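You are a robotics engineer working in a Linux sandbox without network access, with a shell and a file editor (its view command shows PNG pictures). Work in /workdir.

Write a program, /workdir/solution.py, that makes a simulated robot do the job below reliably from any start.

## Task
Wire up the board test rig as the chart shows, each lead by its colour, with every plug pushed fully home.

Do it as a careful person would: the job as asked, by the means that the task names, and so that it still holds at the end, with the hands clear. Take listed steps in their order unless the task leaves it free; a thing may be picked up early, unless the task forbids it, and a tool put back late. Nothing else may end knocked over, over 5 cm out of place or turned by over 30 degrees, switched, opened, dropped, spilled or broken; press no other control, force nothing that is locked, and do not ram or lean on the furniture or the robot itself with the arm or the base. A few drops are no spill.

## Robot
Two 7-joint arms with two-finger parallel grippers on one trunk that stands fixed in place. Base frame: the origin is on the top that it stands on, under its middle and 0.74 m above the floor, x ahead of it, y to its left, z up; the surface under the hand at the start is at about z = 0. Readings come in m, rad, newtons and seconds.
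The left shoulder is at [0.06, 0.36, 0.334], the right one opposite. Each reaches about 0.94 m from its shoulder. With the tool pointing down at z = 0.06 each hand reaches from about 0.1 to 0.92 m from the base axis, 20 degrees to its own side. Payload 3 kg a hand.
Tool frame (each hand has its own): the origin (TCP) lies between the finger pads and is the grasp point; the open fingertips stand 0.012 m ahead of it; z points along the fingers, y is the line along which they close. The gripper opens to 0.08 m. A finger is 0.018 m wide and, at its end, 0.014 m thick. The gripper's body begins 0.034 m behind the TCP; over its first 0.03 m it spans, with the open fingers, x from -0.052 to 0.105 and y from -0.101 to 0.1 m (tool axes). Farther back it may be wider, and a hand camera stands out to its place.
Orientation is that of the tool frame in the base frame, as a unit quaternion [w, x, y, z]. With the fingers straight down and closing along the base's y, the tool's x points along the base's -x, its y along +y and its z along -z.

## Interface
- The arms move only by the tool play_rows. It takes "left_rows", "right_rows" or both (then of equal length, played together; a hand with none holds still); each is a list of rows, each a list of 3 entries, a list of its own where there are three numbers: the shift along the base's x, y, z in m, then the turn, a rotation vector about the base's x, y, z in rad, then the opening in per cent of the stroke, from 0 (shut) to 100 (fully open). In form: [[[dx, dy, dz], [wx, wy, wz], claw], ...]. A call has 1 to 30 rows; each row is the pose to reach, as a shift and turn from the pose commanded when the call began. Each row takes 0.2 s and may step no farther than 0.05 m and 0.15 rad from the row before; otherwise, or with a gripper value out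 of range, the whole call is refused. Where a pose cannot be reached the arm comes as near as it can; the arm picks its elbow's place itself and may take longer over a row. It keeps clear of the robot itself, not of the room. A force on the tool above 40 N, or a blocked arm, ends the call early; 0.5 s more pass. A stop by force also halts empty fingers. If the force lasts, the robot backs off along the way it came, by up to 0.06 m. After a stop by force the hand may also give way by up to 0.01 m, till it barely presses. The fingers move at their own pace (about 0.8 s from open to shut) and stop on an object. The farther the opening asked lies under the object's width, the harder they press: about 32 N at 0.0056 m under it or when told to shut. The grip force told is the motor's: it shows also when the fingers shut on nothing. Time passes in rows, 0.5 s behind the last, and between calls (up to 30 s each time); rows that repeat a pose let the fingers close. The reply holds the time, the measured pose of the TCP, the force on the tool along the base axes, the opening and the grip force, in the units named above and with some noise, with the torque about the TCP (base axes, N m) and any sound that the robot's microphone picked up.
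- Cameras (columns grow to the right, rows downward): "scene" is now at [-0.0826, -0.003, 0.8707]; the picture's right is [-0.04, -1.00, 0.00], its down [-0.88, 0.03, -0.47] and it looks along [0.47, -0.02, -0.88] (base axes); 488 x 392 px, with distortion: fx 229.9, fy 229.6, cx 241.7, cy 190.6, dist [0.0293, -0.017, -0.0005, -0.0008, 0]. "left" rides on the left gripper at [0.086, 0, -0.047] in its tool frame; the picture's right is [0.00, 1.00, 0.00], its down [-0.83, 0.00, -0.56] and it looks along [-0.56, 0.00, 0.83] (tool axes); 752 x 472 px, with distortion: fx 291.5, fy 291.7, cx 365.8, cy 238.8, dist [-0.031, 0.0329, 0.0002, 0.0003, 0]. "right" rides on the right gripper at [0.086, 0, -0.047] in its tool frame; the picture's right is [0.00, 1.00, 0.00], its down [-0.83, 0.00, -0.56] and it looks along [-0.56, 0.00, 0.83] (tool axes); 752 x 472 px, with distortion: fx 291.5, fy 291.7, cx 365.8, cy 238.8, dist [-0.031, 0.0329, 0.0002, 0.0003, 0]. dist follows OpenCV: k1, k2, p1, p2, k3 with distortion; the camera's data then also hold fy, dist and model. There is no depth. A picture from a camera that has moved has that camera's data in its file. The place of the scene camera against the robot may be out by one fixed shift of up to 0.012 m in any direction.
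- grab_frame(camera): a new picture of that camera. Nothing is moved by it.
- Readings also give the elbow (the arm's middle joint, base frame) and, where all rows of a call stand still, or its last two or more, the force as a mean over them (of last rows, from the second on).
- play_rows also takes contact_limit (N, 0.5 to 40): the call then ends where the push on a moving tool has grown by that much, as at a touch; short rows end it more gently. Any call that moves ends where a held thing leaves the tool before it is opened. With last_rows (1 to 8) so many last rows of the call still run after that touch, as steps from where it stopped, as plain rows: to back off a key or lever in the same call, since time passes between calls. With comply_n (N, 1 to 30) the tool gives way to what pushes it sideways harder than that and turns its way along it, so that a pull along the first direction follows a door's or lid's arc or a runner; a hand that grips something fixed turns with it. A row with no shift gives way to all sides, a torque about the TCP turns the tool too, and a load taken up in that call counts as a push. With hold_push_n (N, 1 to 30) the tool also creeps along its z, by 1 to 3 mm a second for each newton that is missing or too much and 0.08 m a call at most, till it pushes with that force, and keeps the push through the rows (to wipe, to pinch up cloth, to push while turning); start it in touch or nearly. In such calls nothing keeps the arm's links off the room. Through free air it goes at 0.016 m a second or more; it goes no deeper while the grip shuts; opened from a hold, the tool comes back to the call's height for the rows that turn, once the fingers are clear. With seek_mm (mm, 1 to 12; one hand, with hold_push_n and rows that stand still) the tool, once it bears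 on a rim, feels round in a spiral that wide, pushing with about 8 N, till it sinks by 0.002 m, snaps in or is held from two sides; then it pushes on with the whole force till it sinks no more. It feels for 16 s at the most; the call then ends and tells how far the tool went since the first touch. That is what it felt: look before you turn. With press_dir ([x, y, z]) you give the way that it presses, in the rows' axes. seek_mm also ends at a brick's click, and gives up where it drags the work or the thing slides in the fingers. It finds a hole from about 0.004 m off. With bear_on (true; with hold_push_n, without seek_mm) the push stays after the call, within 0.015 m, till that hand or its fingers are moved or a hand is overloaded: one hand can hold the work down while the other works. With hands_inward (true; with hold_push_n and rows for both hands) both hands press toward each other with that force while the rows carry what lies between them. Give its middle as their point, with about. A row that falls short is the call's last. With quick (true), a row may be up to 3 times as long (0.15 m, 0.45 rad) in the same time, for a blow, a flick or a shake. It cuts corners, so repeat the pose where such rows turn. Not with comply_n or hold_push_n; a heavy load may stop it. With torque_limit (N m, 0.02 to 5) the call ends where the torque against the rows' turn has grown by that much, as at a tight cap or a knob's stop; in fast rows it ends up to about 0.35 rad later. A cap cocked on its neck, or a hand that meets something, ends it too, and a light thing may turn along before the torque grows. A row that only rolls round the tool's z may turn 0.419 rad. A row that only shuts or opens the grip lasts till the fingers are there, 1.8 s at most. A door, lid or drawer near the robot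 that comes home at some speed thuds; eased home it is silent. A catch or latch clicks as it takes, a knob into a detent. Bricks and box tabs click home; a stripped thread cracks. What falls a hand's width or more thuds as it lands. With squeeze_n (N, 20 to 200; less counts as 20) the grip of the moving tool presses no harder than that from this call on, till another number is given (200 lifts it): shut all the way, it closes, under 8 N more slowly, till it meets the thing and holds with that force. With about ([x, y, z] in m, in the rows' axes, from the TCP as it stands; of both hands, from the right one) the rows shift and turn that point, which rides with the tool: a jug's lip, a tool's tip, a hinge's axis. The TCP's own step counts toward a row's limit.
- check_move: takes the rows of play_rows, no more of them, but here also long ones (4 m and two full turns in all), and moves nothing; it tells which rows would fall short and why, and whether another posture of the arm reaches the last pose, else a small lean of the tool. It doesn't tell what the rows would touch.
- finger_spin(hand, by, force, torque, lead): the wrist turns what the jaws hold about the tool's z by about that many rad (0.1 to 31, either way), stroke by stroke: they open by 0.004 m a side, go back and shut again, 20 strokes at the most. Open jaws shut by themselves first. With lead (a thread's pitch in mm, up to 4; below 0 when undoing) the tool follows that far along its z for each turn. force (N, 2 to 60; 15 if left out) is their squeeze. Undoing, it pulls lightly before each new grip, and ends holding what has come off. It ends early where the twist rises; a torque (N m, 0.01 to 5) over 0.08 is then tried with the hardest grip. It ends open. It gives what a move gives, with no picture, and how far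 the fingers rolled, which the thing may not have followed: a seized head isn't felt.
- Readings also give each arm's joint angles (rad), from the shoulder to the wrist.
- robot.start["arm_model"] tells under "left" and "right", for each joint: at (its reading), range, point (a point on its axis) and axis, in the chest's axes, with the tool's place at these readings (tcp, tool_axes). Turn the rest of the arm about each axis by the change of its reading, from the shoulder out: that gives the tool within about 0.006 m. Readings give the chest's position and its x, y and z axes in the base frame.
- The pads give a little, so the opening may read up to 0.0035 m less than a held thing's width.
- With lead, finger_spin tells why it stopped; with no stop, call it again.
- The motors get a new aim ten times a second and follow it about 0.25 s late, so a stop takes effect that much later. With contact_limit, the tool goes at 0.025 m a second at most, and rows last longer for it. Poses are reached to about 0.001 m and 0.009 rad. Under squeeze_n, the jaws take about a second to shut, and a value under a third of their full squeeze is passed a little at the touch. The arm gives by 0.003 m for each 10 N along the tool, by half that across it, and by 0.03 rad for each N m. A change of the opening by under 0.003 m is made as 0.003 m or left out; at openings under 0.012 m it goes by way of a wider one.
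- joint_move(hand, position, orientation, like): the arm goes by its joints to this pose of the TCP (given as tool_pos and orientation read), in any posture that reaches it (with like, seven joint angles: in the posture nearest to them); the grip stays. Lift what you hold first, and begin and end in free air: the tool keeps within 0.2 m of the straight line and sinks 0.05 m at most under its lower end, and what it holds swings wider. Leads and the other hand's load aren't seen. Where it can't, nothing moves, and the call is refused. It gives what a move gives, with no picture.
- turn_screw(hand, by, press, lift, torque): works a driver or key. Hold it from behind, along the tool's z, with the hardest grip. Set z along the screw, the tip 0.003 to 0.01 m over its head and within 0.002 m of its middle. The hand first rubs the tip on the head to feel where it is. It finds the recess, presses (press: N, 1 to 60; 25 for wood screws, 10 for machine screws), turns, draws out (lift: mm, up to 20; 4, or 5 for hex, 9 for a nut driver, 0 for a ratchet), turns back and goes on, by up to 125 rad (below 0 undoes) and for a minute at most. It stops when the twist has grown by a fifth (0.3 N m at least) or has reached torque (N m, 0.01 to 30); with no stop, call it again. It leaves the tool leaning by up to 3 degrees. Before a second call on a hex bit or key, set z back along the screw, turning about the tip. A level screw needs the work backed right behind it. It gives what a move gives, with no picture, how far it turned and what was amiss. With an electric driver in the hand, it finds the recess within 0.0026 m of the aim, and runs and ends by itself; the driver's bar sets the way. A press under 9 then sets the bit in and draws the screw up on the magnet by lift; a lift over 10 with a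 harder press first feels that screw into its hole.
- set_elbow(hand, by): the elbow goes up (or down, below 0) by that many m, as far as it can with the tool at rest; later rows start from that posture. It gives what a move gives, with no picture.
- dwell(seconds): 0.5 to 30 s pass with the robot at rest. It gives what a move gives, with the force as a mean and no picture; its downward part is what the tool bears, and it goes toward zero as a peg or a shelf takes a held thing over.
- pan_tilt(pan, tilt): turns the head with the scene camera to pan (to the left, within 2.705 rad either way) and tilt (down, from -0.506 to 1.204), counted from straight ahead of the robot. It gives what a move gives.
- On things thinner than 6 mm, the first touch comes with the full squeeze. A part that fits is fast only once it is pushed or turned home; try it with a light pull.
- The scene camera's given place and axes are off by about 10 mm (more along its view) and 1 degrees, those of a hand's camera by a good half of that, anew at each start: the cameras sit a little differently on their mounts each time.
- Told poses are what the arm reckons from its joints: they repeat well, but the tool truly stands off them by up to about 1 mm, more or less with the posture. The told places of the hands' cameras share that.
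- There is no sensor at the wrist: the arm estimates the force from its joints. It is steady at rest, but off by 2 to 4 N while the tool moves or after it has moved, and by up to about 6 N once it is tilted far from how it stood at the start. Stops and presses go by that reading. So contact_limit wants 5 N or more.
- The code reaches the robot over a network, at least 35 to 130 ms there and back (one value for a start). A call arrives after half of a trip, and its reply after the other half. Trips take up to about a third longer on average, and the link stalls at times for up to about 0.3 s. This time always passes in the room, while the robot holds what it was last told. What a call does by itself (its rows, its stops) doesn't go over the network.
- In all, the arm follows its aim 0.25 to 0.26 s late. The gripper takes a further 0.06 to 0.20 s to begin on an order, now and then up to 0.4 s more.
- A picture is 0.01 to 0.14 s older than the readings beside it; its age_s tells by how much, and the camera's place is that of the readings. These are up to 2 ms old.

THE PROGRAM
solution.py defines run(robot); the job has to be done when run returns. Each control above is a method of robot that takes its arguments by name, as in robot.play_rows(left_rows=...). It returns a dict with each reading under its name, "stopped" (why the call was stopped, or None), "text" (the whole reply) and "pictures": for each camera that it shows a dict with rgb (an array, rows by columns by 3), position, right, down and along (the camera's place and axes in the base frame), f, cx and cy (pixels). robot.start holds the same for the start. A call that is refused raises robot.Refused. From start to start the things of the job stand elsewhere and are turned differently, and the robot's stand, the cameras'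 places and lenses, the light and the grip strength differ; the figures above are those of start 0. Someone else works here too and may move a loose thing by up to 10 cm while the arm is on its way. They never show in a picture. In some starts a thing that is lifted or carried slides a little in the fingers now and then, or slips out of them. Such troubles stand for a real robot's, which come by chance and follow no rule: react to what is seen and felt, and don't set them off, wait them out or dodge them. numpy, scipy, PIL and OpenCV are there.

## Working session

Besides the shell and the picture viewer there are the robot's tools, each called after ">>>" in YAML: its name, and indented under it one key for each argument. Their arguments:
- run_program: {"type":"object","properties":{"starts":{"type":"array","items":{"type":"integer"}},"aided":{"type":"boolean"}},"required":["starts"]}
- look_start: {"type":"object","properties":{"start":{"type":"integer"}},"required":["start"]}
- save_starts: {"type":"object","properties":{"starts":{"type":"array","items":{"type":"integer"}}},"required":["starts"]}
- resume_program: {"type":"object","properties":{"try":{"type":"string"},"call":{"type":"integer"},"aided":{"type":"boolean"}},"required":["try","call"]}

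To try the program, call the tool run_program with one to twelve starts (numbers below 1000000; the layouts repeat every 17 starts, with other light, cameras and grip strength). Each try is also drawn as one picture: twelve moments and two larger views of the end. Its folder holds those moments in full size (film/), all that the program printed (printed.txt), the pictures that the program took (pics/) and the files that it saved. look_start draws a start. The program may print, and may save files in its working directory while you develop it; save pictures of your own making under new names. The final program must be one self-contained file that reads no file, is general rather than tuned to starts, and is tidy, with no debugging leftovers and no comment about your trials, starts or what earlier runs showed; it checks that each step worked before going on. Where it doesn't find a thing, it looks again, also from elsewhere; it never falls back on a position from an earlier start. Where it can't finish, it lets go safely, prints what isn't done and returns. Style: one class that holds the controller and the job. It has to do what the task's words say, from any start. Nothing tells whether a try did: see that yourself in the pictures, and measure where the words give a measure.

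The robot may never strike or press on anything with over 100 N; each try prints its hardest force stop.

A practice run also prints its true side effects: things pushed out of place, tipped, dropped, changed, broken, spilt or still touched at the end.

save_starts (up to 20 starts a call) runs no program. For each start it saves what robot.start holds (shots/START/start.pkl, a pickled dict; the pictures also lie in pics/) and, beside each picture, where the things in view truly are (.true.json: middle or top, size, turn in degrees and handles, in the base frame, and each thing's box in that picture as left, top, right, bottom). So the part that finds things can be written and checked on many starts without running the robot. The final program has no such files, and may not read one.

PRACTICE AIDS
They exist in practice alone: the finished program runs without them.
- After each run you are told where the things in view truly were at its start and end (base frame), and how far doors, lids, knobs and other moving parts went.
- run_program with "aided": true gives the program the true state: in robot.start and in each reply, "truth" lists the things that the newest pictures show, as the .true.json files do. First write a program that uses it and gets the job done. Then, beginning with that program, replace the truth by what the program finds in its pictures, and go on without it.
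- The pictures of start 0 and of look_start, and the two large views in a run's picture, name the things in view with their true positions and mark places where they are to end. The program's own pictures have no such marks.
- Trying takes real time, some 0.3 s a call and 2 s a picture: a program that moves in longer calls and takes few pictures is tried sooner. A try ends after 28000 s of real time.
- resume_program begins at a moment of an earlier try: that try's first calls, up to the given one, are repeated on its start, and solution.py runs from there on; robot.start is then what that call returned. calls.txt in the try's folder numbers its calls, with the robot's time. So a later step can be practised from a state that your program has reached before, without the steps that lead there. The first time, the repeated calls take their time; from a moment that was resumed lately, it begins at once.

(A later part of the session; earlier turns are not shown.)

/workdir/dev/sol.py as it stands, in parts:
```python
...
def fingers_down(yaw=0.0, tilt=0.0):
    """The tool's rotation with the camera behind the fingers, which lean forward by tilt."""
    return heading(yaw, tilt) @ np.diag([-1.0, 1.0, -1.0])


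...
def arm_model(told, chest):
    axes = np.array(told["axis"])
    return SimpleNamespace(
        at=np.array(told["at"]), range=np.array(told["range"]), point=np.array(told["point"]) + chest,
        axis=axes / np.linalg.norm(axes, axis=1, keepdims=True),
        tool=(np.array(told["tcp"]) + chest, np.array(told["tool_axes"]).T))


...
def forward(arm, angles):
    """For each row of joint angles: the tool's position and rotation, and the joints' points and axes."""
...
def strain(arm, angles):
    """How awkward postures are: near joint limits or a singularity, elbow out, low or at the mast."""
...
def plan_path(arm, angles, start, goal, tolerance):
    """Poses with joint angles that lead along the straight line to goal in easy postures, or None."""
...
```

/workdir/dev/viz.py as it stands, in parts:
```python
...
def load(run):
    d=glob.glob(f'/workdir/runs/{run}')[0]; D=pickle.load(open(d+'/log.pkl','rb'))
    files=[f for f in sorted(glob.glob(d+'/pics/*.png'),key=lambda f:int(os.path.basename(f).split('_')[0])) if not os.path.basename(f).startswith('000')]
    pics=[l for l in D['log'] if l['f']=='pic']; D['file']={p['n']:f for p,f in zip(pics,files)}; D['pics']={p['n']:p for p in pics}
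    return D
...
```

```bash
cd /workdir; cat src/g_plan.py; cat src/h_job.py
```

```text
# ---------------------------------------------------------------- choosing grasps

HAND_POINTS = np.vstack([
    box_points((-0.022, 0.022), (-0.101, 0.101), (-0.034, -0.034), 0.011),
    box_points((-0.028, 0.028), (-0.103, 0.103), (-0.075, -0.055), 0.03),
    box_points((-0.052, -0.029), (-0.018, 0.018), (-0.045, -0.045), 0.004),
    box_points((-0.052, -0.052), (-0.018, 0.018), (-0.082, -0.045), 0.012),
    box_points((0.094, 0.094), (-0.022, 0.022), (-0.049, -0.049), 0.011),
    box_points((0.109, 0.109), (-0.022, 0.022), (-0.068, -0.068), 0.011)])


def clearance(tool, opening, rig, plugged):
    """How far the hand stays from the instruments and the plugs in them, at a pose and straight above it."""
    outer = opening / 2 + FINGER_THICKNESS
    fingers = box_points((-0.009, 0.009), (-outer, outer), (-0.034, 0.012), 0.015)
    x, y, z = within(rig, place(tool, np.vstack([HAND_POINTS, fingers]))).T[..., None]
    blocks = [(0.0, *instrument) for instrument in INSTRUMENTS]
    blocks += [(0.042, SOCKETS[name] - 0.008, SOCKETS[name] + 0.008, SOCKET_HEIGHT + 0.006) for name in plugged]
    depth, right, left, top = np.array(blocks).T
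    gaps = np.maximum([-depth - x, np.maximum(right - y, y - left), z - top], 0)
    return np.linalg.norm(gaps, axis=0).min()


def grasp_pose(plug, grasp):
    """The tool's pose for a grasp on a lying plug or its cable."""
    point = place(plug, grasp.point)
    point[2] = grasp.height + 0.012 * np.cos(grasp.tilt) + 0.009 * np.sin(grasp.tilt)
    return point, fingers_down(yaw_of(plug[1]) + grasp.yaw, grasp.tilt)


def finger_clutter(clutter, tool, opening):
    """The area of cable that lies under or between the open fingers."""
    frame = tool[0], heading(yaw_of(-tool[1]))
    return area_within(clutter, frame, (-0.012, 0.014), opening / 2 + FINGER_THICKNESS)


def hold_on(tool, plug, shape):
    """The pose in the tool of a plug that lay flat and that the fingers have centred and squared."""
    front = np.r_[plug[0][:2], shape.half_height]
    return within(tool, front) * [1, 0, 1], tool[1].T @ heading(yaw_of(-tool[1]))


def plan_plugging_grasp(arm, rig, plugged, plug, name, tolerated):
    """A grasp with which this arm can take a plug and push it into a socket, or None."""
    options = []
    for tilt in np.arange(0.25, 0.56, 0.025):
        grasp = SimpleNamespace(point=np.array([-GRIP_BACK, 0, 0]), yaw=0.0, tilt=tilt, height=0.0012,
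                                opening=2 * plug.shape.half_width + 0.009)
        tool = grasp_pose(plug.pose, grasp)
        home = compose((socket_point(rig, name), rig[1]), invert(hold_on(tool, plug.pose, plug.shape)))
        if (clearance(home, grasp.opening, rig, []) > 0.002 and clearance(tool, grasp.opening, rig, plugged) > 0.005
                and finger_clutter(plug.clutter, tool, grasp.opening) <= tolerated):
            effort = max(least_strain(arm, pose) for pose in (tool, shifted(tool, [0, 0, 0.11]), home))
            options.append((effort + 3 * tilt, grasp))
    cost, grasp = min(options, key=lambda option: option[0], default=(np.inf, None))
    return grasp if cost < 6 else None


def plan_fetching_grasp(arm, rig, plugged, plug, random):
    """The best grasp anywhere on a plug or its cable, to bring it to a better place, or None."""
    options = []
    for index, frame in enumerate(plug.cable):
        point, rotation = compose(invert(plug.pose), frame)
        on_body = index < 2
        width = 2 * plug.shape.half_width if on_body else 0.008
        for skew, about, tilt in itertools.product(np.arange(-0.9, 0.91, 0.3), (0, np.pi), (0.0, 0.2, 0.4)):
            grasp = SimpleNamespace(point=point, yaw=yaw_of(rotation) + skew + about, tilt=tilt,
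                                    height=0.003 if index < 3 else 0.0005, on_body=on_body, frame=frame,
                                    opening=(width + 0.018 * abs(np.sin(skew))) / np.cos(skew) + 0.008)
            tool = grasp_pose(plug.pose, grasp)
            if abs(yaw_of(-tool[1])) < 1.9 and clearance(tool, grasp.opening, rig, plugged) > 0.004:
                cost = (finger_clutter(plug.clutter, tool, grasp.opening + 0.004) / 8 + 4 * np.sin(skew) ** 2 + tilt
                        + (0 if on_body else 1 + 0.2 * index) + about / 3 + random.uniform(0, 0.5))
                options.append((cost, tool, grasp))
    options = sorted(options, key=lambda option: option[0])[:40]
    costs = [cost + max(least_strain(arm, shifted(tool, [0, 0, up])) for up in (0, 0.11)) for cost, tool, _ in options]
    return options[np.argmin(costs)][2] if options and min(costs) < 40 else None


def pair_up(plugs, sockets):
    """Pairs of a plug and a socket's name, the best first: a lead's two ends are not to cross."""
    def across(plug, name):
        return sockets[name][1] - plug.middle[1]

    pairs = list(itertools.product(plugs, sockets))
    if len(plugs) == len(sockets) == 2:
        right, left = zip(sorted(plugs, key=lambda plug: plug.middle[1]), sorted(sockets, key=SOCKETS.get))
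        pairs = [pair for pair, outward in ((right, -1), (left, 1)) if outward * across(*pair) > -0.02] or [right, left]
    return sorted(pairs, key=lambda pair: abs(across(*pair)))


def free_spot(arm, rig, bench, leads, plug):
    """A place near a plug, clear of the leads and easy for the arm, to lay it down pointing at the rig."""
    points = np.vstack([*leads.values(), bench.grid[~bench.seen][::4]])
    x, y, _ = within(plug.pose, points).T
    points = points[~((x > -0.07) & (x < 0.015) & (np.abs(y) < 0.012))]
    here, options = within(rig, plug.middle), []
    for depth, side in itertools.product(np.arange(0.10, 0.19, 0.01), np.arange(-0.09, 0.091, 0.006)):
        spot = place(rig, [-depth, here[1] + side, 0]), rig[1]
        covered = area_within(points, spot, (-0.02, 0.022), 0.031) + area_within(points, spot, (-0.03, 0.04), 0.012)
        options.append((covered / 60 + 20 * abs(side) + 8 * abs(depth + here[0]) + 60 * max(0.31 - spot[0][0], 0), spot[0]))
    options = sorted(options, key=lambda option: option[0])[:30]
    costs = [cost + least_strain(arm, (spot + [0, 0, 0.02], fingers_down(0, 0.4))) for cost, spot in options]
    return options[np.argmin(costs)][1]


# ---------------------------------------------------------------- the controller and the job

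class RigWirer:
    """One hand works at a time while the other waits aside. A step that fails raises RuntimeError."""

    def __init__(self, robot):
        self.robot = robot
        self.state = robot.start
        self.hand = None
        self.arms, self.nominal, self.opening, self.mount_error, self.rigs = {}, {}, {}, {}, {}
        for hand in HANDS:
            self.arms[hand] = arm_model(robot.start["arm_model"][hand], np.array(robot.start["chest position"]))
            self.nominal[hand] = compose(invert(self.pose(hand)), told_pose(robot.start["pictures"][hand]))
            self.opening[hand] = robot.start[hand + "_finger_gap"]
            self.mount_error[hand] = np.zeros(6)
        self.wiring = {}
        self.plugged = {}
        self.last_seen = {}
        self.random = np.random.default_rng(0)

    # ------------------------------------------------------------ readings and motion

    @property
    def rig(self):
        return self.rigs[self.hand]

    @property
    def gap(self):
        return self.state[self.hand + "_finger_gap"]

    @property
    def force(self):
        return np.array(self.state.get(self.hand + "_mean force", self.state[self.hand + "_force"]))

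    def pose(self, hand=None):
        hand = hand or self.hand
        rotation = Rotation.from_quat(np.roll(self.state[hand + "_orientation"], -1))
        return np.array(self.state[hand + "_tool_pos"]), rotation.as_matrix()

    def look(self):
        picture = self.robot.grab_frame(camera=self.hand)["pictures"][self.hand]
        return make_view(picture, self.nominal[self.hand], self.mount_error[self.hand])

    def play(self, shift=(0, 0, 0), swing=(0, 0, 0), step=0.02, hold=0, **limits):
        """Shifts and turns the tool evenly; gives the reason if the motion was stopped."""
        count = int(np.clip(np.ceil(max(np.linalg.norm(shift) / step, np.linalg.norm(swing) / 0.1)), 1, 30 - hold))
        claw = float(np.clip(100 * self.opening[self.hand] / STROKE, 0, 100))
        rows = [[[float(v) * k / count for v in shift], [float(v) * k / count for v in swing], claw]
                for k in [*range(1, count + 1), *[count] * hold]]
        self.state = self.robot.play_rows(**{self.hand + "_rows": rows}, **limits)
        return self.state["stopped"]

    def move(self, goal, **options):
        """A short straight move."""
        position, rotation = self.pose()
        return self.play(goal[0] - position, turn_between(rotation, goal[1]), **options)

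    def set_fingers(self, opening):
        if abs(opening - self.opening[self.hand]) > 0.001:
            self.opening[self.hand] = opening
            self.play(hold=2)

    def travel(self, goal, tolerance=0.015):
        """A long move near the straight line, in postures that keep the elbow in and up."""
        angles = np.array(self.state[self.hand + "_joint angles"])
        path = plan_path(self.arms[self.hand], angles, self.pose(), goal, tolerance)
        if path is None:
            raise RuntimeError("the way is out of the arm's reach")
        for (position, rotation), like in path:
            quaternion = np.roll(Rotation.from_matrix(rotation).as_quat(), 1)
            self.state = self.robot.joint_move(hand=self.hand, position=position.tolist(),
                                               orientation=quaternion.tolist(), like=like.tolist())
            if self.state["stopped"]:
                raise RuntimeError(self.state["stopped"])

    def rise(self, height=CLEAR_HEIGHT):
        """Takes the hand straight up, and frees the open fingers of a cable that holds them back."""
        for _ in range(4):
            up = height - self.pose()[0][2]
            if up < 0.01 or not self.play([0, 0, up], step=0.006, contact_limit=10) or self.opening[self.hand] == 0:
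                return
            self.shed_cable()

    def shed_cable(self):
        """A cable hangs on the ledge of a pad: the fingers open wide and give way to the side it pulls to."""
        position, rotation = self.pose()
        side = rotation[:, 1] * np.sign(self.force @ rotation[:, 1])
        self.play([0, 0, np.clip(0.065 - position[2], -0.02, 0)])
        self.opening[self.hand] = 0.07
        self.play(0.04 * side, step=0.008, contact_limit=10)

    def park(self):
        self.rise()
        side = 1 if self.hand == "left" else -1
        self.travel((np.array([0.46, 0.35 * side, 0.34]), fingers_down(0, -0.3)), 0.04)

    def use(self, hand):
        if hand != self.hand:
            self.park()
            self.hand = hand

    def let_go(self):
        """After a step that failed: lays down whatever is held and takes the hand up out of the way."""
        if self.opening[self.hand] == 0 and self.gap > 0.002:
            position, rotation = self.pose()
            room = within(self.rig, position)[0] + 0.09
            if room > 0:
                self.play(-room * self.rig[1][:, 0], step=0.01, contact_limit=25)
            self.play([0, 0, min(0.018 - position[2], 0)], contact_limit=8)
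            self.set_fingers(self.gap + 0.009)
        self.rise()

    # ------------------------------------------------------------ finding the rig

    def find_rig(self):
        """Parks the hands, spots the rig with the head and measures it with each hand's camera."""
        for self.hand in HANDS:
            self.set_fingers(0.0)
            self.park()
        pan, tilt = self.state["head pan, tilt"]
        for turn_by, lift_by in ((0, 0), (0, 0.15), (0.3, 0.1), (-0.3, 0.1)):
            if turn_by or lift_by:
                self.state = self.robot.pan_tilt(pan=pan + turn_by, tilt=tilt - lift_by)
            guess = spot_rig(make_view(self.robot.grab_frame(camera="scene")["pictures"]["scene"]))
            if guess:
                break
        else:
            raise RuntimeError("the rig was not found")
        for hand in HANDS:
            self.use(hand)
            guess = self.measure_rig(guess)
            self.look_down(place(guess, [-0.17, 0.2 if hand == "left" else -0.2, 0]), 0.24)

    def measure_rig(self, guess):
        """Pictures of the sockets from several sides give the rig's pose and how the camera sits."""
        side = 1 if self.hand == "left" else -1
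        for extra in (0.0, 0.03, -0.03):
            pictures, rig = [], None
            for back, aside, height, yaw, tilt in ((0.10, 0.10, 0.15, 0.0, 0.5), (0.09, 0.02, 0.10, 0.3, 0.4),
                                                   (0.09, 0.14, 0.10, -0.3, 0.4), (0.07, 0.06, 0.07, 0.0, 0.2)):
                self.travel((place(rig or guess, [-back, side * aside + extra, height]),
                             fingers_down(side * yaw, tilt)), 0.025)
                pictures.append(self.robot.grab_frame(camera=self.hand)["pictures"][self.hand])
                rig = rig or match_sockets(make_view(pictures[-1]), guess)
                if rig is None:
                    break
            self.rise()
            result = rig and adjust(pictures, self.nominal[self.hand], rig)
            if result:
                self.rigs[self.hand], self.mount_error[self.hand] = result
                return self.rig
        raise RuntimeError("the sockets were not found")

    # ------------------------------------------------------------ finding the plugs

    def free_sockets(self, colour):
        return [name for name in self.wiring[colour] if name not in self.plugged]

    def look_down(self, point, height=0.15):
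        """Maps the bench from above a point and notes the loose plugs that show."""
        x, y, _ = within(self.rig, point)
        self.rise()
        self.travel((place(self.rig, [min(x, -0.09) + 0.065, y, height]), fingers_down(yaw_of(self.rig[1]), -0.35)), 0.02)
        bench = bench_map(self.look(), self.rig, self.plugged)
        bench.plugs = {}
        for colour in self.wiring:
            count = len(self.free_sockets(colour))
            bench.plugs[colour] = find_plugs(bench, self.rig, colour)[:count] if count else []
            if bench.plugs[colour]:
                self.last_seen[colour] = [plug.middle for plug in bench.plugs[colour]]
        return bench

    def hands_for(self, point, names):
        """The hands, the one first that is better placed to take a plug from a point to these sockets."""
        middle = (point[1] + np.mean([socket_point(self.rig, name)[1] for name in names])) / 2
        return HANDS if middle > (-0.03 if self.hand == "left" else 0.03) else HANDS[::-1]

    def locate(self, colour):
        """A bench map from right above a lead's loose plugs; searches the bench if they are not where last seen."""
        search = [place(self.rig, [x, y, 0]) for x in (-0.17, -0.27) for y in (0.2, 0.0, -0.2, 0.4, -0.42)]
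        centred = 0
        while True:
            if colour in self.last_seen:
                points = self.last_seen.pop(colour)
                point = np.mean(points, 0) if np.ptp(points, axis=0).max() < 0.09 else points[0]
                self.use(self.hands_for(point, self.free_sockets(colour))[0])
                bench = self.look_down(point)
                centred += 1
                if any(np.linalg.norm(plug.middle - point) < 0.05 or centred > 2 for plug in bench.plugs[colour]):
                    return bench
            elif search:
                point = search.pop(0)
                self.use("left" if point[1] > 0 else "right")
                self.look_down(point, 0.24)
            else:
                raise LookupError(f"no loose {colour} plug was found")

    # ------------------------------------------------------------ handling a plug

    def check_hold(self, shape):
        if not -0.0028 < self.gap - 2 * shape.half_width < 0.0008:
            raise RuntimeError("the plug is not between the fingers")

    def take(self, plug, grasp, bench):
        """Hovers over a plug, measures it again from close by and shuts the fingers on it."""
        tool = grasp_pose(plug.pose, grasp)
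        self.travel((np.r_[tool[0][:2], CLEAR_HEIGHT], tool[1]))
        self.opening[self.hand] = grasp.opening
        self.move(shifted(tool, [0, 0, 0.04]), hold=1)
        pose, fits = fit_plug(self.look(), grey_near(bench, plug.middle), plug.colour, plug.pose,
                              [0.002, 0.003, 0.001, 0.05, 0.03, 0.06], 10.0)
        if fits.sum() < 15 or fits.mean() < 0.35:
            raise RuntimeError("the plug is no longer where it was seen")
        tool = grasp_pose(pose, grasp)
        self.move(shifted(tool, [0, 0, 0.022]))
        self.move(tool, step=0.003, contact_limit=7)
        if self.pose()[0][2] > tool[0][2] + 0.005:
            raise RuntimeError("something lies under the hand")
        self.set_fingers(0.0)
        if self.gap < 0.0015:
            raise RuntimeError("the fingers shut on nothing")
        return pose

    def fetch(self, plug, grasp, bench, leads):
        """Brings a plug that can't be plugged in from where it lies to a clear place, pointing at the rig."""
        self.take(plug, grasp, bench)
        position, rotation = self.pose()
        if grasp.on_body:
            spot = free_spot(self.arms[self.hand], self.rig, bench, leads, plug)
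            yaw = np.clip(yaw_of(-rotation) - yaw_of(plug.pose[1]), -1.5, 1.5) if np.cos(grasp.yaw) < 0 else 0.0
            self.play([min(spot[0] - position[0], 0), 0, 0.016], step=0.005, contact_limit=10)
            self.travel((np.r_[spot[:2], position[2] + 0.016], fingers_down(yaw, grasp.tilt)), 0.008)
        else:
            pull = -grasp.frame[1][:, 0] - self.rig[1][:, 0]
            pull *= 0.05 / max(np.linalg.norm(pull), 0.5)
            spot = plug.middle + pull
            self.play(pull + [0, 0, 0.008], step=0.005, contact_limit=10)
        self.play([0, 0, position[2] + 0.002 - self.pose()[0][2]], step=0.003, contact_limit=7)
        self.set_fingers(max(self.gap + 0.008, 0.016))
        self.last_seen[plug.colour] = [spot]
        self.rise()

    def plug_in(self, plug, name, grasp, bench):
        pose = self.take(plug, grasp, bench)
        self.check_hold(plug.shape)
        held = hold_on(self.pose(), pose, plug.shape)
        if area_within(plug.clutter, plug.pose, (-0.01, plug.shape.pin + 0.004), 0.02) > 15:
            self.play(pose[1] @ [-0.035, 0, 0.006], step=0.012)
        self.rise(CARRY_HEIGHT)
        self.check_hold(plug.shape)
        self.push_home(plug, self.aim(plug, name, held), held)
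        self.plugged[name] = plug.colour
        self.set_fingers(2 * plug.shape.half_width + 0.009)
        self.play(self.rig[1] @ [-0.012, 0, 0.03], step=0.012)
        self.rise()

    def aim(self, plug, name, held):
        """Carries the plug to its socket and looks past it; gives the socket's pose as the camera sees it."""
        socket = socket_point(self.rig, name), self.rig[1]
        side = np.sign(within(socket, self.pose()[0])[1]) or 1.0

        def tool_at(back, aside, up):
            return compose(socket, compose((np.array([-plug.shape.pin - back, aside, up]), np.eye(3)), invert(held)))

        self.travel(tool_at(0.035, 0.018 * side, 0.05), 0.012)
        for aside in (0.018, -0.018, 0.0):
            self.move(tool_at(0.012, aside * side, 0.028), hold=1)
            self.check_hold(plug.shape)
            offset = socket_offset(self.look(), self.rig, name, self.plugged)
            if offset is not None:
                return shifted(socket, offset)
        return socket

    def push_home(self, plug, socket, held):
        """Feeds the pin into the socket gently, then pushes till the plug snaps home."""
        axis, pin = socket[1][:, 0], plug.shape.pin

        def depth():
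            return within(socket, place(self.pose(), held[0]))[0] + pin

        start = compose(shifted(socket, -(pin + 0.005) * axis), invert(held))
        self.move(shifted(start, [0, 0, 0.024] - 0.004 * axis))
        self.move(shifted(start, -0.002 * axis), step=0.008)
        self.move(start, hold=2)
        self.check_hold(plug.shape)
        rest = self.force
        self.play(0.0105 * axis, step=0.0012, hold=2, contact_limit=12)
        if depth() < 0.0025:
            self.play(-0.003 * axis, hold=1)
            self.play(hold=3, hold_push_n=12, seek_mm=4, press_dir=axis.tolist())
            if depth() < 0.0025:
                raise RuntimeError("the pin does not enter the socket")
        for _ in range(10):
            push = (rest - self.force) @ axis
            if "snap" in str(self.state.get("heard")):
                return
            if push > 33:
                break
            self.play(np.clip(pin - depth() + 0.001, 0.0015, (37 - push) / 3300) * axis, step=0.0012, hold=2)
        if depth() < pin - 0.002:
            raise RuntimeError("the plug does not go home")

    # ------------------------------------------------------------ the job

    def next_step(self, colour, attempt):
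        """Plugs in one of a lead's loose plugs or, if none lies well for that, brings one to a better place."""
        bench = self.locate(colour)
        leads = lead_points(bench)
        for plug in bench.plugs[colour]:
            plug.clutter, plug.cable = clutter_round(plug, leads)
        pairs = pair_up(bench.plugs[colour], {name: socket_point(self.rig, name) for name in self.free_sockets(colour)})
        for plug, name in pairs:
            for hand in self.hands_for(plug.middle, [name]):
                grasp = plan_plugging_grasp(self.arms[hand], self.rigs[hand], self.plugged, plug, name,
                                            10 + 3 * attempt ** 2)
                if grasp:
                    self.use(hand)
                    return self.plug_in(plug, name, grasp, bench)
        for plug, name in pairs:
            for hand in self.hands_for(plug.middle, [name]):
                grasp = plan_fetching_grasp(self.arms[hand], self.rigs[hand], self.plugged, plug, self.random)
                if grasp:
                    self.use(hand)
                    return self.fetch(plug, grasp, bench, leads)
        raise LookupError(f"the {colour} plug lies where no hand can take it")

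    def connect(self, colour):
        attempt = 0
        while self.free_sockets(colour) and attempt < 6:
            count = len(self.plugged)
            try:
                self.next_step(colour, attempt)
            except LookupError as trouble:
                print(f"{colour} lead: {trouble}")
                return
            except (RuntimeError, self.robot.Refused) as trouble:
                print(f"{colour} lead: {trouble}")
                self.let_go()
            attempt = 0 if len(self.plugged) > count else attempt + 1

    def run(self):
        self.wiring = CHART
        self.find_rig()
        for colour in self.wiring:
            self.connect(colour)
        self.park()
        for colour in self.wiring:
            for name in self.free_sockets(colour):
                print(f"Not done: the {colour} lead is not in the socket {name}.")


def run(robot):
    RigWirer(robot).run()
```

>>> run_program:
  starts: [0,2,5]
  aided: true

```text
start 0: the program ran to its end; ended at 43 s after 26 calls; force stops 0; side effects: none; picture: runs/007_start0/film.png
truly, at the start (base frame, m): black rig lead middle [0.313, 0.361, 0.003]; black test plug middle [0.429, 0.333, 0.006], turned -114.0 degrees; black test plug middle [0.412, 0.295, 0.006], turned -114.0 degrees; red rig lead middle [0.297, 0.137, 0.003]; red test plug middle [0.388, 0.215, 0.006], turned -59.0 degrees; red test plug middle [0.409, 0.179, 0.006], turned -59.0 degrees; green rig lead middle [0.249, -0.031, 0.003]; green test plug middle [0.336, 0.053, 0.006], turned -58.0 degrees; green test plug middle [0.356, 0.018, 0.006], turned -55.0 degrees; yellow rig lead middle [0.249, -0.067, 0.003]; yellow test plug middle [0.37, -0.033, 0.006], turned -76.0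 degrees; yellow test plug middle [0.363, -0.068, 0.006], turned -82.0 degrees; white rig lead middle [0.317, -0.169, 0.002]; white test plug middle [0.423, -0.118, 0.005], turned -75.0 degrees; white test plug middle [0.434, -0.158, 0.005], turned -75.0 degrees; blue rig lead middle [0.246, -0.308, 0.003]
truly, at the end (base frame, m): black rig lead middle [0.313, 0.361, 0.003]; black test plug middle [0.429, 0.333, 0.006], turned -114.0 degrees; black test plug middle [0.412, 0.295, 0.006], turned -114.0 degrees; red rig lead middle [0.297, 0.137, 0.003]; red test plug middle [0.388, 0.215, 0.006], turned -59.0 degrees; red test plug middle [0.409, 0.179, 0.006], turned -59.0 degrees; green rig lead middle [0.249, -0.031, 0.003]; green test plug middle [0.336, 0.053, 0.006], turned -58.0 degrees; green test plug middle [0.356, 0.018, 0.006], turned -55.0 degrees; yellow rig lead middle [0.249, -0.067, 0.003]; yellow test plug middle [0.37, -0.033, 0.006], turned -76.0 degrees; yellow test plug middle [0.363, -0.068, 0.006], turned -82.0 degrees; white rig lead middle [0.317, -0.169, 0.002]; white test plug middle [0.423, -0.118, 0.005], turned -75.0 degrees; white test plug middle [0.434, -0.158, 0.005], turned -75.0 degrees; blue rig lead middle [0.246, -0.308, 0.003]
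~~~~~~~~~~~~~~~^^^^^^^^^^^^^^^^^^^^^^^^^^^^^^^^^^^^^^^^^^^^
                                       orientation=quaternion.tolist(), like=like.tolist())
                                       ^^^^^^^^^^^^^^^^^^^^^^^^^^^^^^^^^^^^^^^^^^^^^^^^^^^^
  File "solution.py", line 1120, in call
    try: l = getattr(s.r, name)(**kw)
             ~~~~~~~~~~~~~~~~~~^^^^^^
           ~~~~~~~~~~~~^^
Refused: it found no way there; nothing moved

plugged 0 t 42.4 calls 26

start 2: the program ran to its end; ended at 14 s after 10 calls; force stops 0; side effects: none; picture: runs/007_start2/film.png
truly, at the start (base frame, m): black rig lead middle [0.189, 0.102, 0.003]; black test plug middle [0.308, 0.117, 0.006], turned -93.0 degrees; black test plug middle [0.306, 0.075, 0.006], turned -93.0 degrees; red rig lead middle [0.291, 0.093, 0.004]; red test plug middle [0.399, 0.142, 0.006], turned -76.0 degrees; red test plug middle [0.41, 0.101, 0.006], turned -76.0 degrees; green rig lead middle [0.31, -0.023, 0.003]; green test plug middle [0.405, 0.05, 0.006], turned -63.0 degrees; green test plug middle [0.425, 0.012, 0.006], turned -63.0 degrees; yellow rig lead middle [0.282, -0.11, 0.003]; yellow test plug middle [0.402, -0.108, 0.006], turned -99.0 degrees; yellow test plug middle [0.396, -0.15, 0.006], turned -99.0 degrees; white rig lead middle [0.285, -0.209, 0.002]; white test plug middle [0.402, -0.218, 0.005], turned -105.0 degrees; white test plug middle [0.392, -0.259, 0.005], turned -105.0 degrees; blue rig lead middle [0.294, -0.385, 0.003]
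truly, at the end (base frame, m): black rig lead middle [0.189, 0.102, 0.003]; black test plug middle [0.308, 0.117, 0.006], turned -93.0 degrees; black test plug middle [0.306, 0.075, 0.006], turned -93.0 degrees; red rig lead middle [0.291, 0.093, 0.004]; red test plug middle [0.399, 0.142, 0.006], turned -76.0 degrees; red test plug middle [0.41, 0.101, 0.006], turned -76.0 degrees; green rig lead middle [0.31, -0.023, 0.003]; green test plug middle [0.405, 0.05, 0.006], turned -63.0 degrees; green test plug middle [0.425, 0.012, 0.006], turned -63.0 degrees; yellow rig lead middle [0.282, -0.11, 0.003]; yellow test plug middle [0.402, -0.108, 0.006], turned -99.0 degrees; yellow test plug middle [0.396, -0.15, 0.006], turned -99.0 degrees; white rig lead middle [0.285, -0.209, 0.002]; white test plug middle [0.402, -0.218, 0.005], turned -105.0 degrees; white test plug middle [0.392, -0.259, 0.005], turned -105.0 degrees; blue rig lead middle [0.294, -0.385, 0.003]
~~~~~~~~~~~~~~~^^^^^^^^^^^^^^^^^^^^^^^^^^^^^^^^^^^^^^^^^^^^
                                       orientation=quaternion.tolist(), like=like.tolist())
                                       ^^^^^^^^^^^^^^^^^^^^^^^^^^^^^^^^^^^^^^^^^^^^^^^^^^^^
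  File "solution.py", line 1120, in call
    try: l = getattr(s.r, name)(**kw)
             ~~~~~~~~~~~~~~~~~~^^^^^^
           ~~~~~~~~~~~~^^
Refused: it found no way there; nothing moved

plugged 0 t 14.2 calls 10

start 5: the program ran to its end; ended at 20 s after 14 calls; force stops 0; side effects: none; picture: runs/007_start5/film.png
truly, at the start (base frame, m): black rig lead middle [0.28, 0.311, 0.003]; red rig lead middle [0.218, 0.153, 0.003]; green rig lead middle [0.305, 0.099, 0.002]; green test plug middle [0.414, 0.155, 0.006], turned -82.0 degrees; green test plug middle [0.42, 0.113, 0.006], turned -82.0 degrees; yellow rig lead middle [0.317, -0.01, 0.003]; yellow test plug middle [0.412, 0.064, 0.006], turned -62.0 degrees; yellow test plug middle [0.431, 0.027, 0.006], turned -62.0 degrees; white rig lead middle [0.309, -0.129, 0.002]; white test plug middle [0.427, -0.134, 0.005], turned -102.0 degrees; white test plug middle [0.418, -0.175, 0.005], turned -102.0 degrees; blue rig lead middle [0.264, -0.314, 0.003]
truly, at the end (base frame, m): black rig lead middle [0.28, 0.311, 0.003]; black test plug middle [0.395, 0.278, 0.006], turned -116.0 degrees; black test plug middle [0.377, 0.24, 0.006], turned -116.0 degrees; red test plug middle [0.335, 0.183, 0.006], turned -86.0 degrees; red test plug middle [0.338, 0.141, 0.006], turned -86.0 degrees; green rig lead middle [0.305, 0.099, 0.002]; green test plug middle [0.414, 0.155, 0.006], turned -82.0 degrees; green test plug middle [0.42, 0.113, 0.006], turned -82.0 degrees; yellow rig lead middle [0.317, -0.01, 0.003]; yellow test plug middle [0.412, 0.064, 0.006], turned -62.0 degrees; yellow test plug middle [0.431, 0.027, 0.006], turned -62.0 degrees; white rig lead middle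 [0.309, -0.129, 0.002]; white test plug middle [0.427, -0.134, 0.005], turned -102.0 degrees; white test plug middle [0.418, -0.175, 0.005], turned -102.0 degrees; blue rig lead middle [0.264, -0.314, 0.003]; blue test plug middle [0.373, -0.263, 0.006], turned -75.0 degrees
~~~~~~~~~~~~~~~^^^^^^^^^^^^^^^^^^^^^^^^^^^^^^^^^^^^^^^^^^^^
                                       orientation=quaternion.tolist(), like=like.tolist())
                                       ^^^^^^^^^^^^^^^^^^^^^^^^^^^^^^^^^^^^^^^^^^^^^^^^^^^^
  File "solution.py", line 1120, in call
    try: l = getattr(s.r, name)(**kw)
             ~~~~~~~~~~~~~~~~~~^^^^^^
           ~~~~~~~~~~~~^^
Refused: it found no way there; nothing moved

plugged 0 t 20.0 calls 14
```

```bash
cd /workdir/runs; for s in 0 2 5; do echo == $s; grep -v PIC 007_start$s/notes.txt | cut -c1-220 | head -40; done
```

```text
== 0
   #1 play_ l t2 [0. 0. 0.] -> [545.9 332.9 281.5] F [ 0.  -0.  -0.1] g0.0 q    
   #2 joint l t3  -> [459.9 349.6 339.8] F [ 2.1 -1.7 -0.5] g0.0 q [ 0.1 -0.3 -0.1  2.3 -0.   1.4  0. ]   
   #3 play_ r t5 [0. 0. 0.] -> [ 571.1 -181.4  371.1] F [-0.2  0.1 -0.3] g0.0 q    
   #4 joint r t7  -> [ 552.6 -209.6  366.2] F [0.9 0.8 0.2] g0.0 q [ 1.1 -0.1 -0.8  2.1 -0.1  1.2  0.4]   
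   #5 joint r t10  -> [ 534.2 -238.1  360.9] F [ 1.  -0.2 -0.8] g0.0 q [ 2.   0.5 -1.9  2.1  0.4  1.3 -0.1]   
   #6 joint r t11  -> [ 460.  -350.   340.4] F [2.5 0.7 0.2] g0.0 q [ 2.   0.5 -2.1  2.3  0.4  1.5 -0.3]   
   #8 joint r t12  -> [ 460.1 -350.1  340.4] F [ 2.1 -0.2 -0.4] g0.0 q [ 2.   0.6 -2.1  2.3  0.4  1.5 -0.4]   
> measure_rig ([457.2 -10.9   0. ] e[0. 0. 0.])
   #9 joint l t14  -> [402.8 205.  234.6] F [ 1.6 -0.7  1.6] g0.0 q [ 0.2 -0.4  0.2  2.8  0.1  0.6  0.4]   
   #10 joint l t17  -> [357.4  89.3 149.5] F [0.2 0.4 2.6] g0.0 q [ 0.9 -0.1 -0.3  2.8 -1.4  0.3  2. ]   
   #12 joint l t19  -> [365.9  59.2 132.9] F [-0.9  1.2  0.7] g0.0 q [ 1.6  0.  -0.8  2.7 -1.2  0.3  2. ]   
   #13 joint l t22  -> [383.7  -1.1  99.9] F [0.5 0.2 0.7] g0.0 q [ 1.9  0.5 -1.   2.5 -0.1  0.2  1.4]   
   #15 joint l t26  -> [384.6 119.3  99.6] F [-0.6 -1.   0.2] g0.0 q [ 2.3  0.9 -1.3  2.7  1.9  0.5 -0.8]   
   #17 joint l t28  -> [403.8  38.9  70.2] F [-0.1  0.5  0.7] g0.0 q [ 2.1  0.8 -1.1  2.4  1.3  0.6 -0.1]   
   #19 play_ l t31 [ 0.   0.  64.8] -> [403.4  38.6 134.3] F [ 0.2 -0.1  0. ] g0.0 q    
= adjust ([469.1 -18.1   0. ] e[0.  0.  0.2], [ 3.3 -6.  -3.2  2.   6.3 -6.2])
= measure_rig [469.1 -18.1   0. ] e[0.  0.  0.2]
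   #20 joint l t34  -> [363.6 181.9 240.1] F [ 1.2 -1.8 -1.6] g0.0 q [ 2.4  0.7 -2.   2.5  0.7  1.4 -0.1]   
= look_down <black [425.5 334.8   5.5] yaw -24 c1.90> <black [408.7 296.1   5.4] yaw -24 c1.89> <red [406.2 178.4   6. ] yaw 31 c1.96> <red [384.7 214.7   6.2] yaw 31 c1.96> <green [332.2  51.2   5.4] yaw 32 c1.99> <gree
   #22 joint l t39  -> [460.4 350.7 340.2] F [ 0.7 -2.2 -0.8] g0.0 q [ 2.   0.5 -2.1  2.3  0.4  1.5 -0.4]   
> measure_rig ([469.1 -18.1   0. ] e[0.  0.  0.2])
   #23 joint r t41  -> [ 403.2 -205.6  220.9] F [ 0.6 -0.1  0.1] g0.0 q [ 2.5  1.1 -1.9  2.8  1.2  1.  -0.3]   
   #24 joint r t42  -> [ 369.3 -118.2  150.3] F [-2.7 -1.1  0. ] g0.0 q [ 2.7  1.2 -1.4  2.8  1.7  0.7 -0.2]   
   #26 REFUSED joint_move it found no way there; nothing moved
!! measure_rig Refused('it found no way there; nothing moved')
Traceback (most recent call last):
  File "solution.py", line 1160, in run
    try: w.run()
         ~~~~~^^
  File "solution.py", line 1075, in run
    self.find_rig()
    ~~~~~~~~~~~~~^^
  File "solution.py", line 863, in find_rig
    guess = self.measure_rig(guess)
  File "solution.py", line 1138, in g
    try: r = f(*a, **k)
             ~^^^^^^^^^
  File "solution.py", line 873, in measure_rig
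    self.travel((place(rig or guess, [-back, side * aside + extra, height]),
    ~~~~~~~~~~~^^^^^^^^^^^^^^^^^^^^^^^^^^^^^^^^^^^^^^^^^^^^^^^^^^^^^^^^^^^^^
== 2
   #1 play_ l t2 [0. 0. 0.] -> [597.6 246.8 281.5] F [ 0. -0. -0.] g0.0 q    
   #2 joint l t4  -> [569.4 267.3 293. ] F [ 0.  -2.   0.2] g0.0 q [ 1.  -0.  -0.8  2.2 -0.   1.   0.2]   
   #3 joint l t7  -> [542.6 288.3 304.6] F [ 1.1 -3.2 -1.7] g0.0 q [ 1.8  0.4 -1.8  2.2  0.4  1.2 -0.2]   
   #4 joint l t8  -> [460.  349.6 339.5] F [ 2.  -1.6 -2.7] g0.0 q [ 2.   0.5 -2.1  2.3  0.4  1.5 -0.3]   
   #5 play_ r t10 [0. 0. 0.] -> [ 528.2 -308.8  331.2] F [-0.  -0.1 -0. ] g0.0 q    
   #6 joint r t11  -> [ 459.9 -350.3  340.3] F [0.1 0.4 0.6] g0.0 q [ 0.1 -0.3 -0.1  2.3 -0.   1.4  0. ]   
   #8 joint r t12  -> [ 459.9 -350.1  340.1] F [0.2 0.5 0.8] g0.0 q [ 0.1 -0.3 -0.1  2.3 -0.   1.4  0. ]   
> measure_rig ([471.1 -66.7   0. ] e[0. 0. 0.])
   #9 joint l t14  -> [406.3 160.4 226.4] F [-0.9 -3.7  1. ] g0.0 q [ 2.5  1.  -1.9  2.7  1.1  1.  -0.2]   
   #10 REFUSED joint_move it found no way there; nothing moved
!! measure_rig Refused('it found no way there; nothing moved')
Traceback (most recent call last):
  File "solution.py", line 1160, in run
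    try: w.run()
         ~~~~~^^
  File "solution.py", line 1075, in run
    self.find_rig()
    ~~~~~~~~~~~~~^^
  File "solution.py", line 863, in find_rig
    guess = self.measure_rig(guess)
  File "solution.py", line 1138, in g
    try: r = f(*a, **k)
             ~^^^^^^^^^
  File "solution.py", line 873, in measure_rig
    self.travel((place(rig or guess, [-back, side * aside + extra, height]),
    ~~~~~~~~~~~^^^^^^^^^^^^^^^^^^^^^^^^^^^^^^^^^^^^^^^^^^^^^^^^^^^^^^^^^^^^^
  File "solution.py", line 803, in travel
    self.state = self.robot.joint_move(hand=self.hand, position=position.tolist(),
                 ~~~~~~~~~~~~~~~~~~~~~^^^^^^^^^^^^^^^^^^^^^^^^^^^^^^^^^^^^^^^^^^^^
  File "solution.py", line 1120, in call
    try: l = getattr(s.r, name)(**kw)
             ~~~~~~~~~~~~~~~~~~^^^^^^
== 5
   #1 play_ l t2 [0. 0. 0.] -> [614.  247.5 290.4] F [-0. -0.  0.] g0.0 q    
   #2 joint l t4  -> [552.5 288.4 310.1] F [ 1.3 -0.4  0.4] g0.0 q [ 1.1 -0.1 -0.9  2.2 -0.1  1.1  0.2]   
   #3 joint l t6  -> [521.5 308.8 320.1] F [ 1.1  0.3 -0.8] g0.0 q [ 1.9  0.5 -1.9  2.2  0.4  1.3 -0.2]   
   #4 joint l t8  -> [459.4 350.6 339.9] F [ 1.2 -1.9  0. ] g0.0 q [ 2.   0.6 -2.1  2.3  0.4  1.5 -0.4]   
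   #5 play_ r t9 [0. 0. 0.] -> [ 533.2 -142.4  285.4] F [ 1.5 -2.  -1.1] g0.0 q    
   #6 joint r t12  -> [ 521.4 -176.7  294.2] F [1.  0.6 1.2] g0.0 q [ 1.2 -0.1 -0.8  2.3 -0.1  1.   0.4]   
   #7 joint r t14  -> [ 508.4 -211.3  303.9] F [ 0.8 -1.2 -0.6] g0.0 q [ 2.1  0.5 -1.9  2.3  0.5  1.2 -0.1]   
   #8 joint r t16  -> [ 459.6 -349.7  339.9] F [1.8 0.9 0.1] g0.0 q [ 2.1  0.5 -2.2  2.3  0.3  1.5 -0.3]   
   #10 joint r t16  -> [ 459.7 -349.8  340. ] F [ 1.8 -1.3 -1. ] g0.0 q [ 2.1  0.5 -2.2  2.3  0.4  1.5 -0.3]   
> measure_rig ([463.3  -5.3   0. ] e[0. 0. 0.])
   #11 joint l t18  -> [406.3 207.9 234. ] F [2.8 0.5 0.3] g0.0 q [ 2.4  1.1 -1.9  2.7  1.1  1.1 -0.3]   
   #12 joint l t20  -> [363.3  94.9 149.8] F [ 1.6 -0.3 -1.4] g0.0 q [ 2.6  0.9 -1.4  2.8  1.4  0.4 -0.1]   
   #14 REFUSED joint_move it found no way there; nothing moved
!! measure_rig Refused('it found no way there; nothing moved')
Traceback (most recent call last):
  File "solution.py", line 1160, in run
    try: w.run()
         ~~~~~^^
  File "solution.py", line 1075, in run
    self.find_rig()
    ~~~~~~~~~~~~~^^
  File "solution.py", line 863, in find_rig
    guess = self.measure_rig(guess)
  File "solution.py", line 1138, in g
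    try: r = f(*a, **k)
             ~^^^^^^^^^
  File "solution.py", line 873, in measure_rig
    self.travel((place(rig or guess, [-back, side * aside + extra, height]),
    ~~~~~~~~~~~^^^^^^^^^^^^^^^^^^^^^^^^^^^^^^^^^^^^^^^^^^^^^^^^^^^^^^^^^^^^^
  File "solution.py", line 803, in travel
    self.state = self.robot.joint_move(hand=self.hand, position=position.tolist(),
                 ~~~~~~~~~~~~~~~~~~~~~^^^^^^^^^^^^^^^^^^^^^^^^^^^^^^^^^^^^^^^^^^^^
  File "solution.py", line 1120, in call
    try: l = getattr(s.r, name)(**kw)
             ~~~~~~~~~~~~~~~~~~^^^^^^
```

```bash
cd /workdir; cat > dev/t20.py <<'E'
import sys,pickle; sys.path.insert(0,'dev')
from sol import *
np.set_printoptions(precision=2,suppress=True,linewidth=200)
for s,hand,rig,goalspec in ((0,'right',[.469,-.018],(0.09,0.02,0.10,0.3,0.4)),(2,'left',[.471,-.0667],(0.10,0.10,0.15,0,0.5)),(5,'left',[.475,-.0053],(0.09,0.02,0.10,0.3,0.4))):
    st=pickle.load(open(f'shots/{s}/start.pkl','rb'))
    arm=arm_model(st['arm_model'][hand],np.array(st['chest position']))
    D=pickle.load(open(f'runs/007_start{s}/log.pkl','rb'))
    S=[l for l in D['log'] if l['f']=='call'][-1]['state']
    q=np.array(S[hand+'_joint angles']); 
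    pose=np.array(S[hand+'_tool_pos']),Rotation.from_quat(np.roll(S[hand+'_orientation'],-1)).as_matrix()
    side=1 if hand=='left' else -1
    back,aside,h,yaw,tilt=goalspec
    goal=(np.array([rig[0]-back,rig[1]+side*aside,h]),fingers_down(side*yaw,tilt))
    print(s,hand,'now',q,S[hand+'_elbow'],'other',S[('left' if side<0 else 'right')+'_elbow']); print(arm.range.T)
    for p,l in plan_path(arm,q,pose,goal,.025):
        print(p[0],l,forward(arm,l[None])[2][0,3],strain(arm,l[None]))
E
python3 dev/t20.py
```

```text
0 right now [ 2.66  1.2  -1.43  2.79  1.65  0.68 -0.15] [-0.167, -0.15, 0.438] other [0.0688, 0.2162, 0.6269]
[[-2.86 -1.73 -2.86  0.1  -2.86 -0.58 -3.65]
 [ 2.86  1.73  2.86  3.04  2.86  3.12  2.08]]
[ 0.38 -0.04  0.1 ] [ 2.37  0.93 -1.22  2.54  1.18  0.5   0.5 ] [-0.08 -0.12  0.5 ] [0.01]
2 left now [ 2.48  1.03 -1.85  2.69  1.12  1.03 -0.21] [-0.0951, 0.1371, 0.516] other [0.057, -0.3671, 0.6609]
[[-2.86 -1.73 -2.86  0.1  -2.86 -0.58 -3.65]
 [ 2.86  1.73  2.86  3.04  2.86  3.12  2.08]]
[0.37 0.03 0.15] [ 2.56  0.97 -1.37  2.62  1.34  0.46  0.11] [-0.12  0.14  0.5 ] [0.27]
5 left now [ 2.62  0.86 -1.4   2.76  1.45  0.35 -0.06] [-0.1141, 0.165, 0.53] other [0.0671, -0.2249, 0.6311]
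[[-2.86 -1.73 -2.86  0.1  -2.86 -0.58 -3.65]
 [ 2.86  1.73  2.86  3.04  2.86  3.12  2.08]]
[0.39 0.01 0.1 ] [ 2.32  0.92 -1.2   2.48  1.1   0.49  0.57] [-0.07  0.11  0.5 ] [0.]
```

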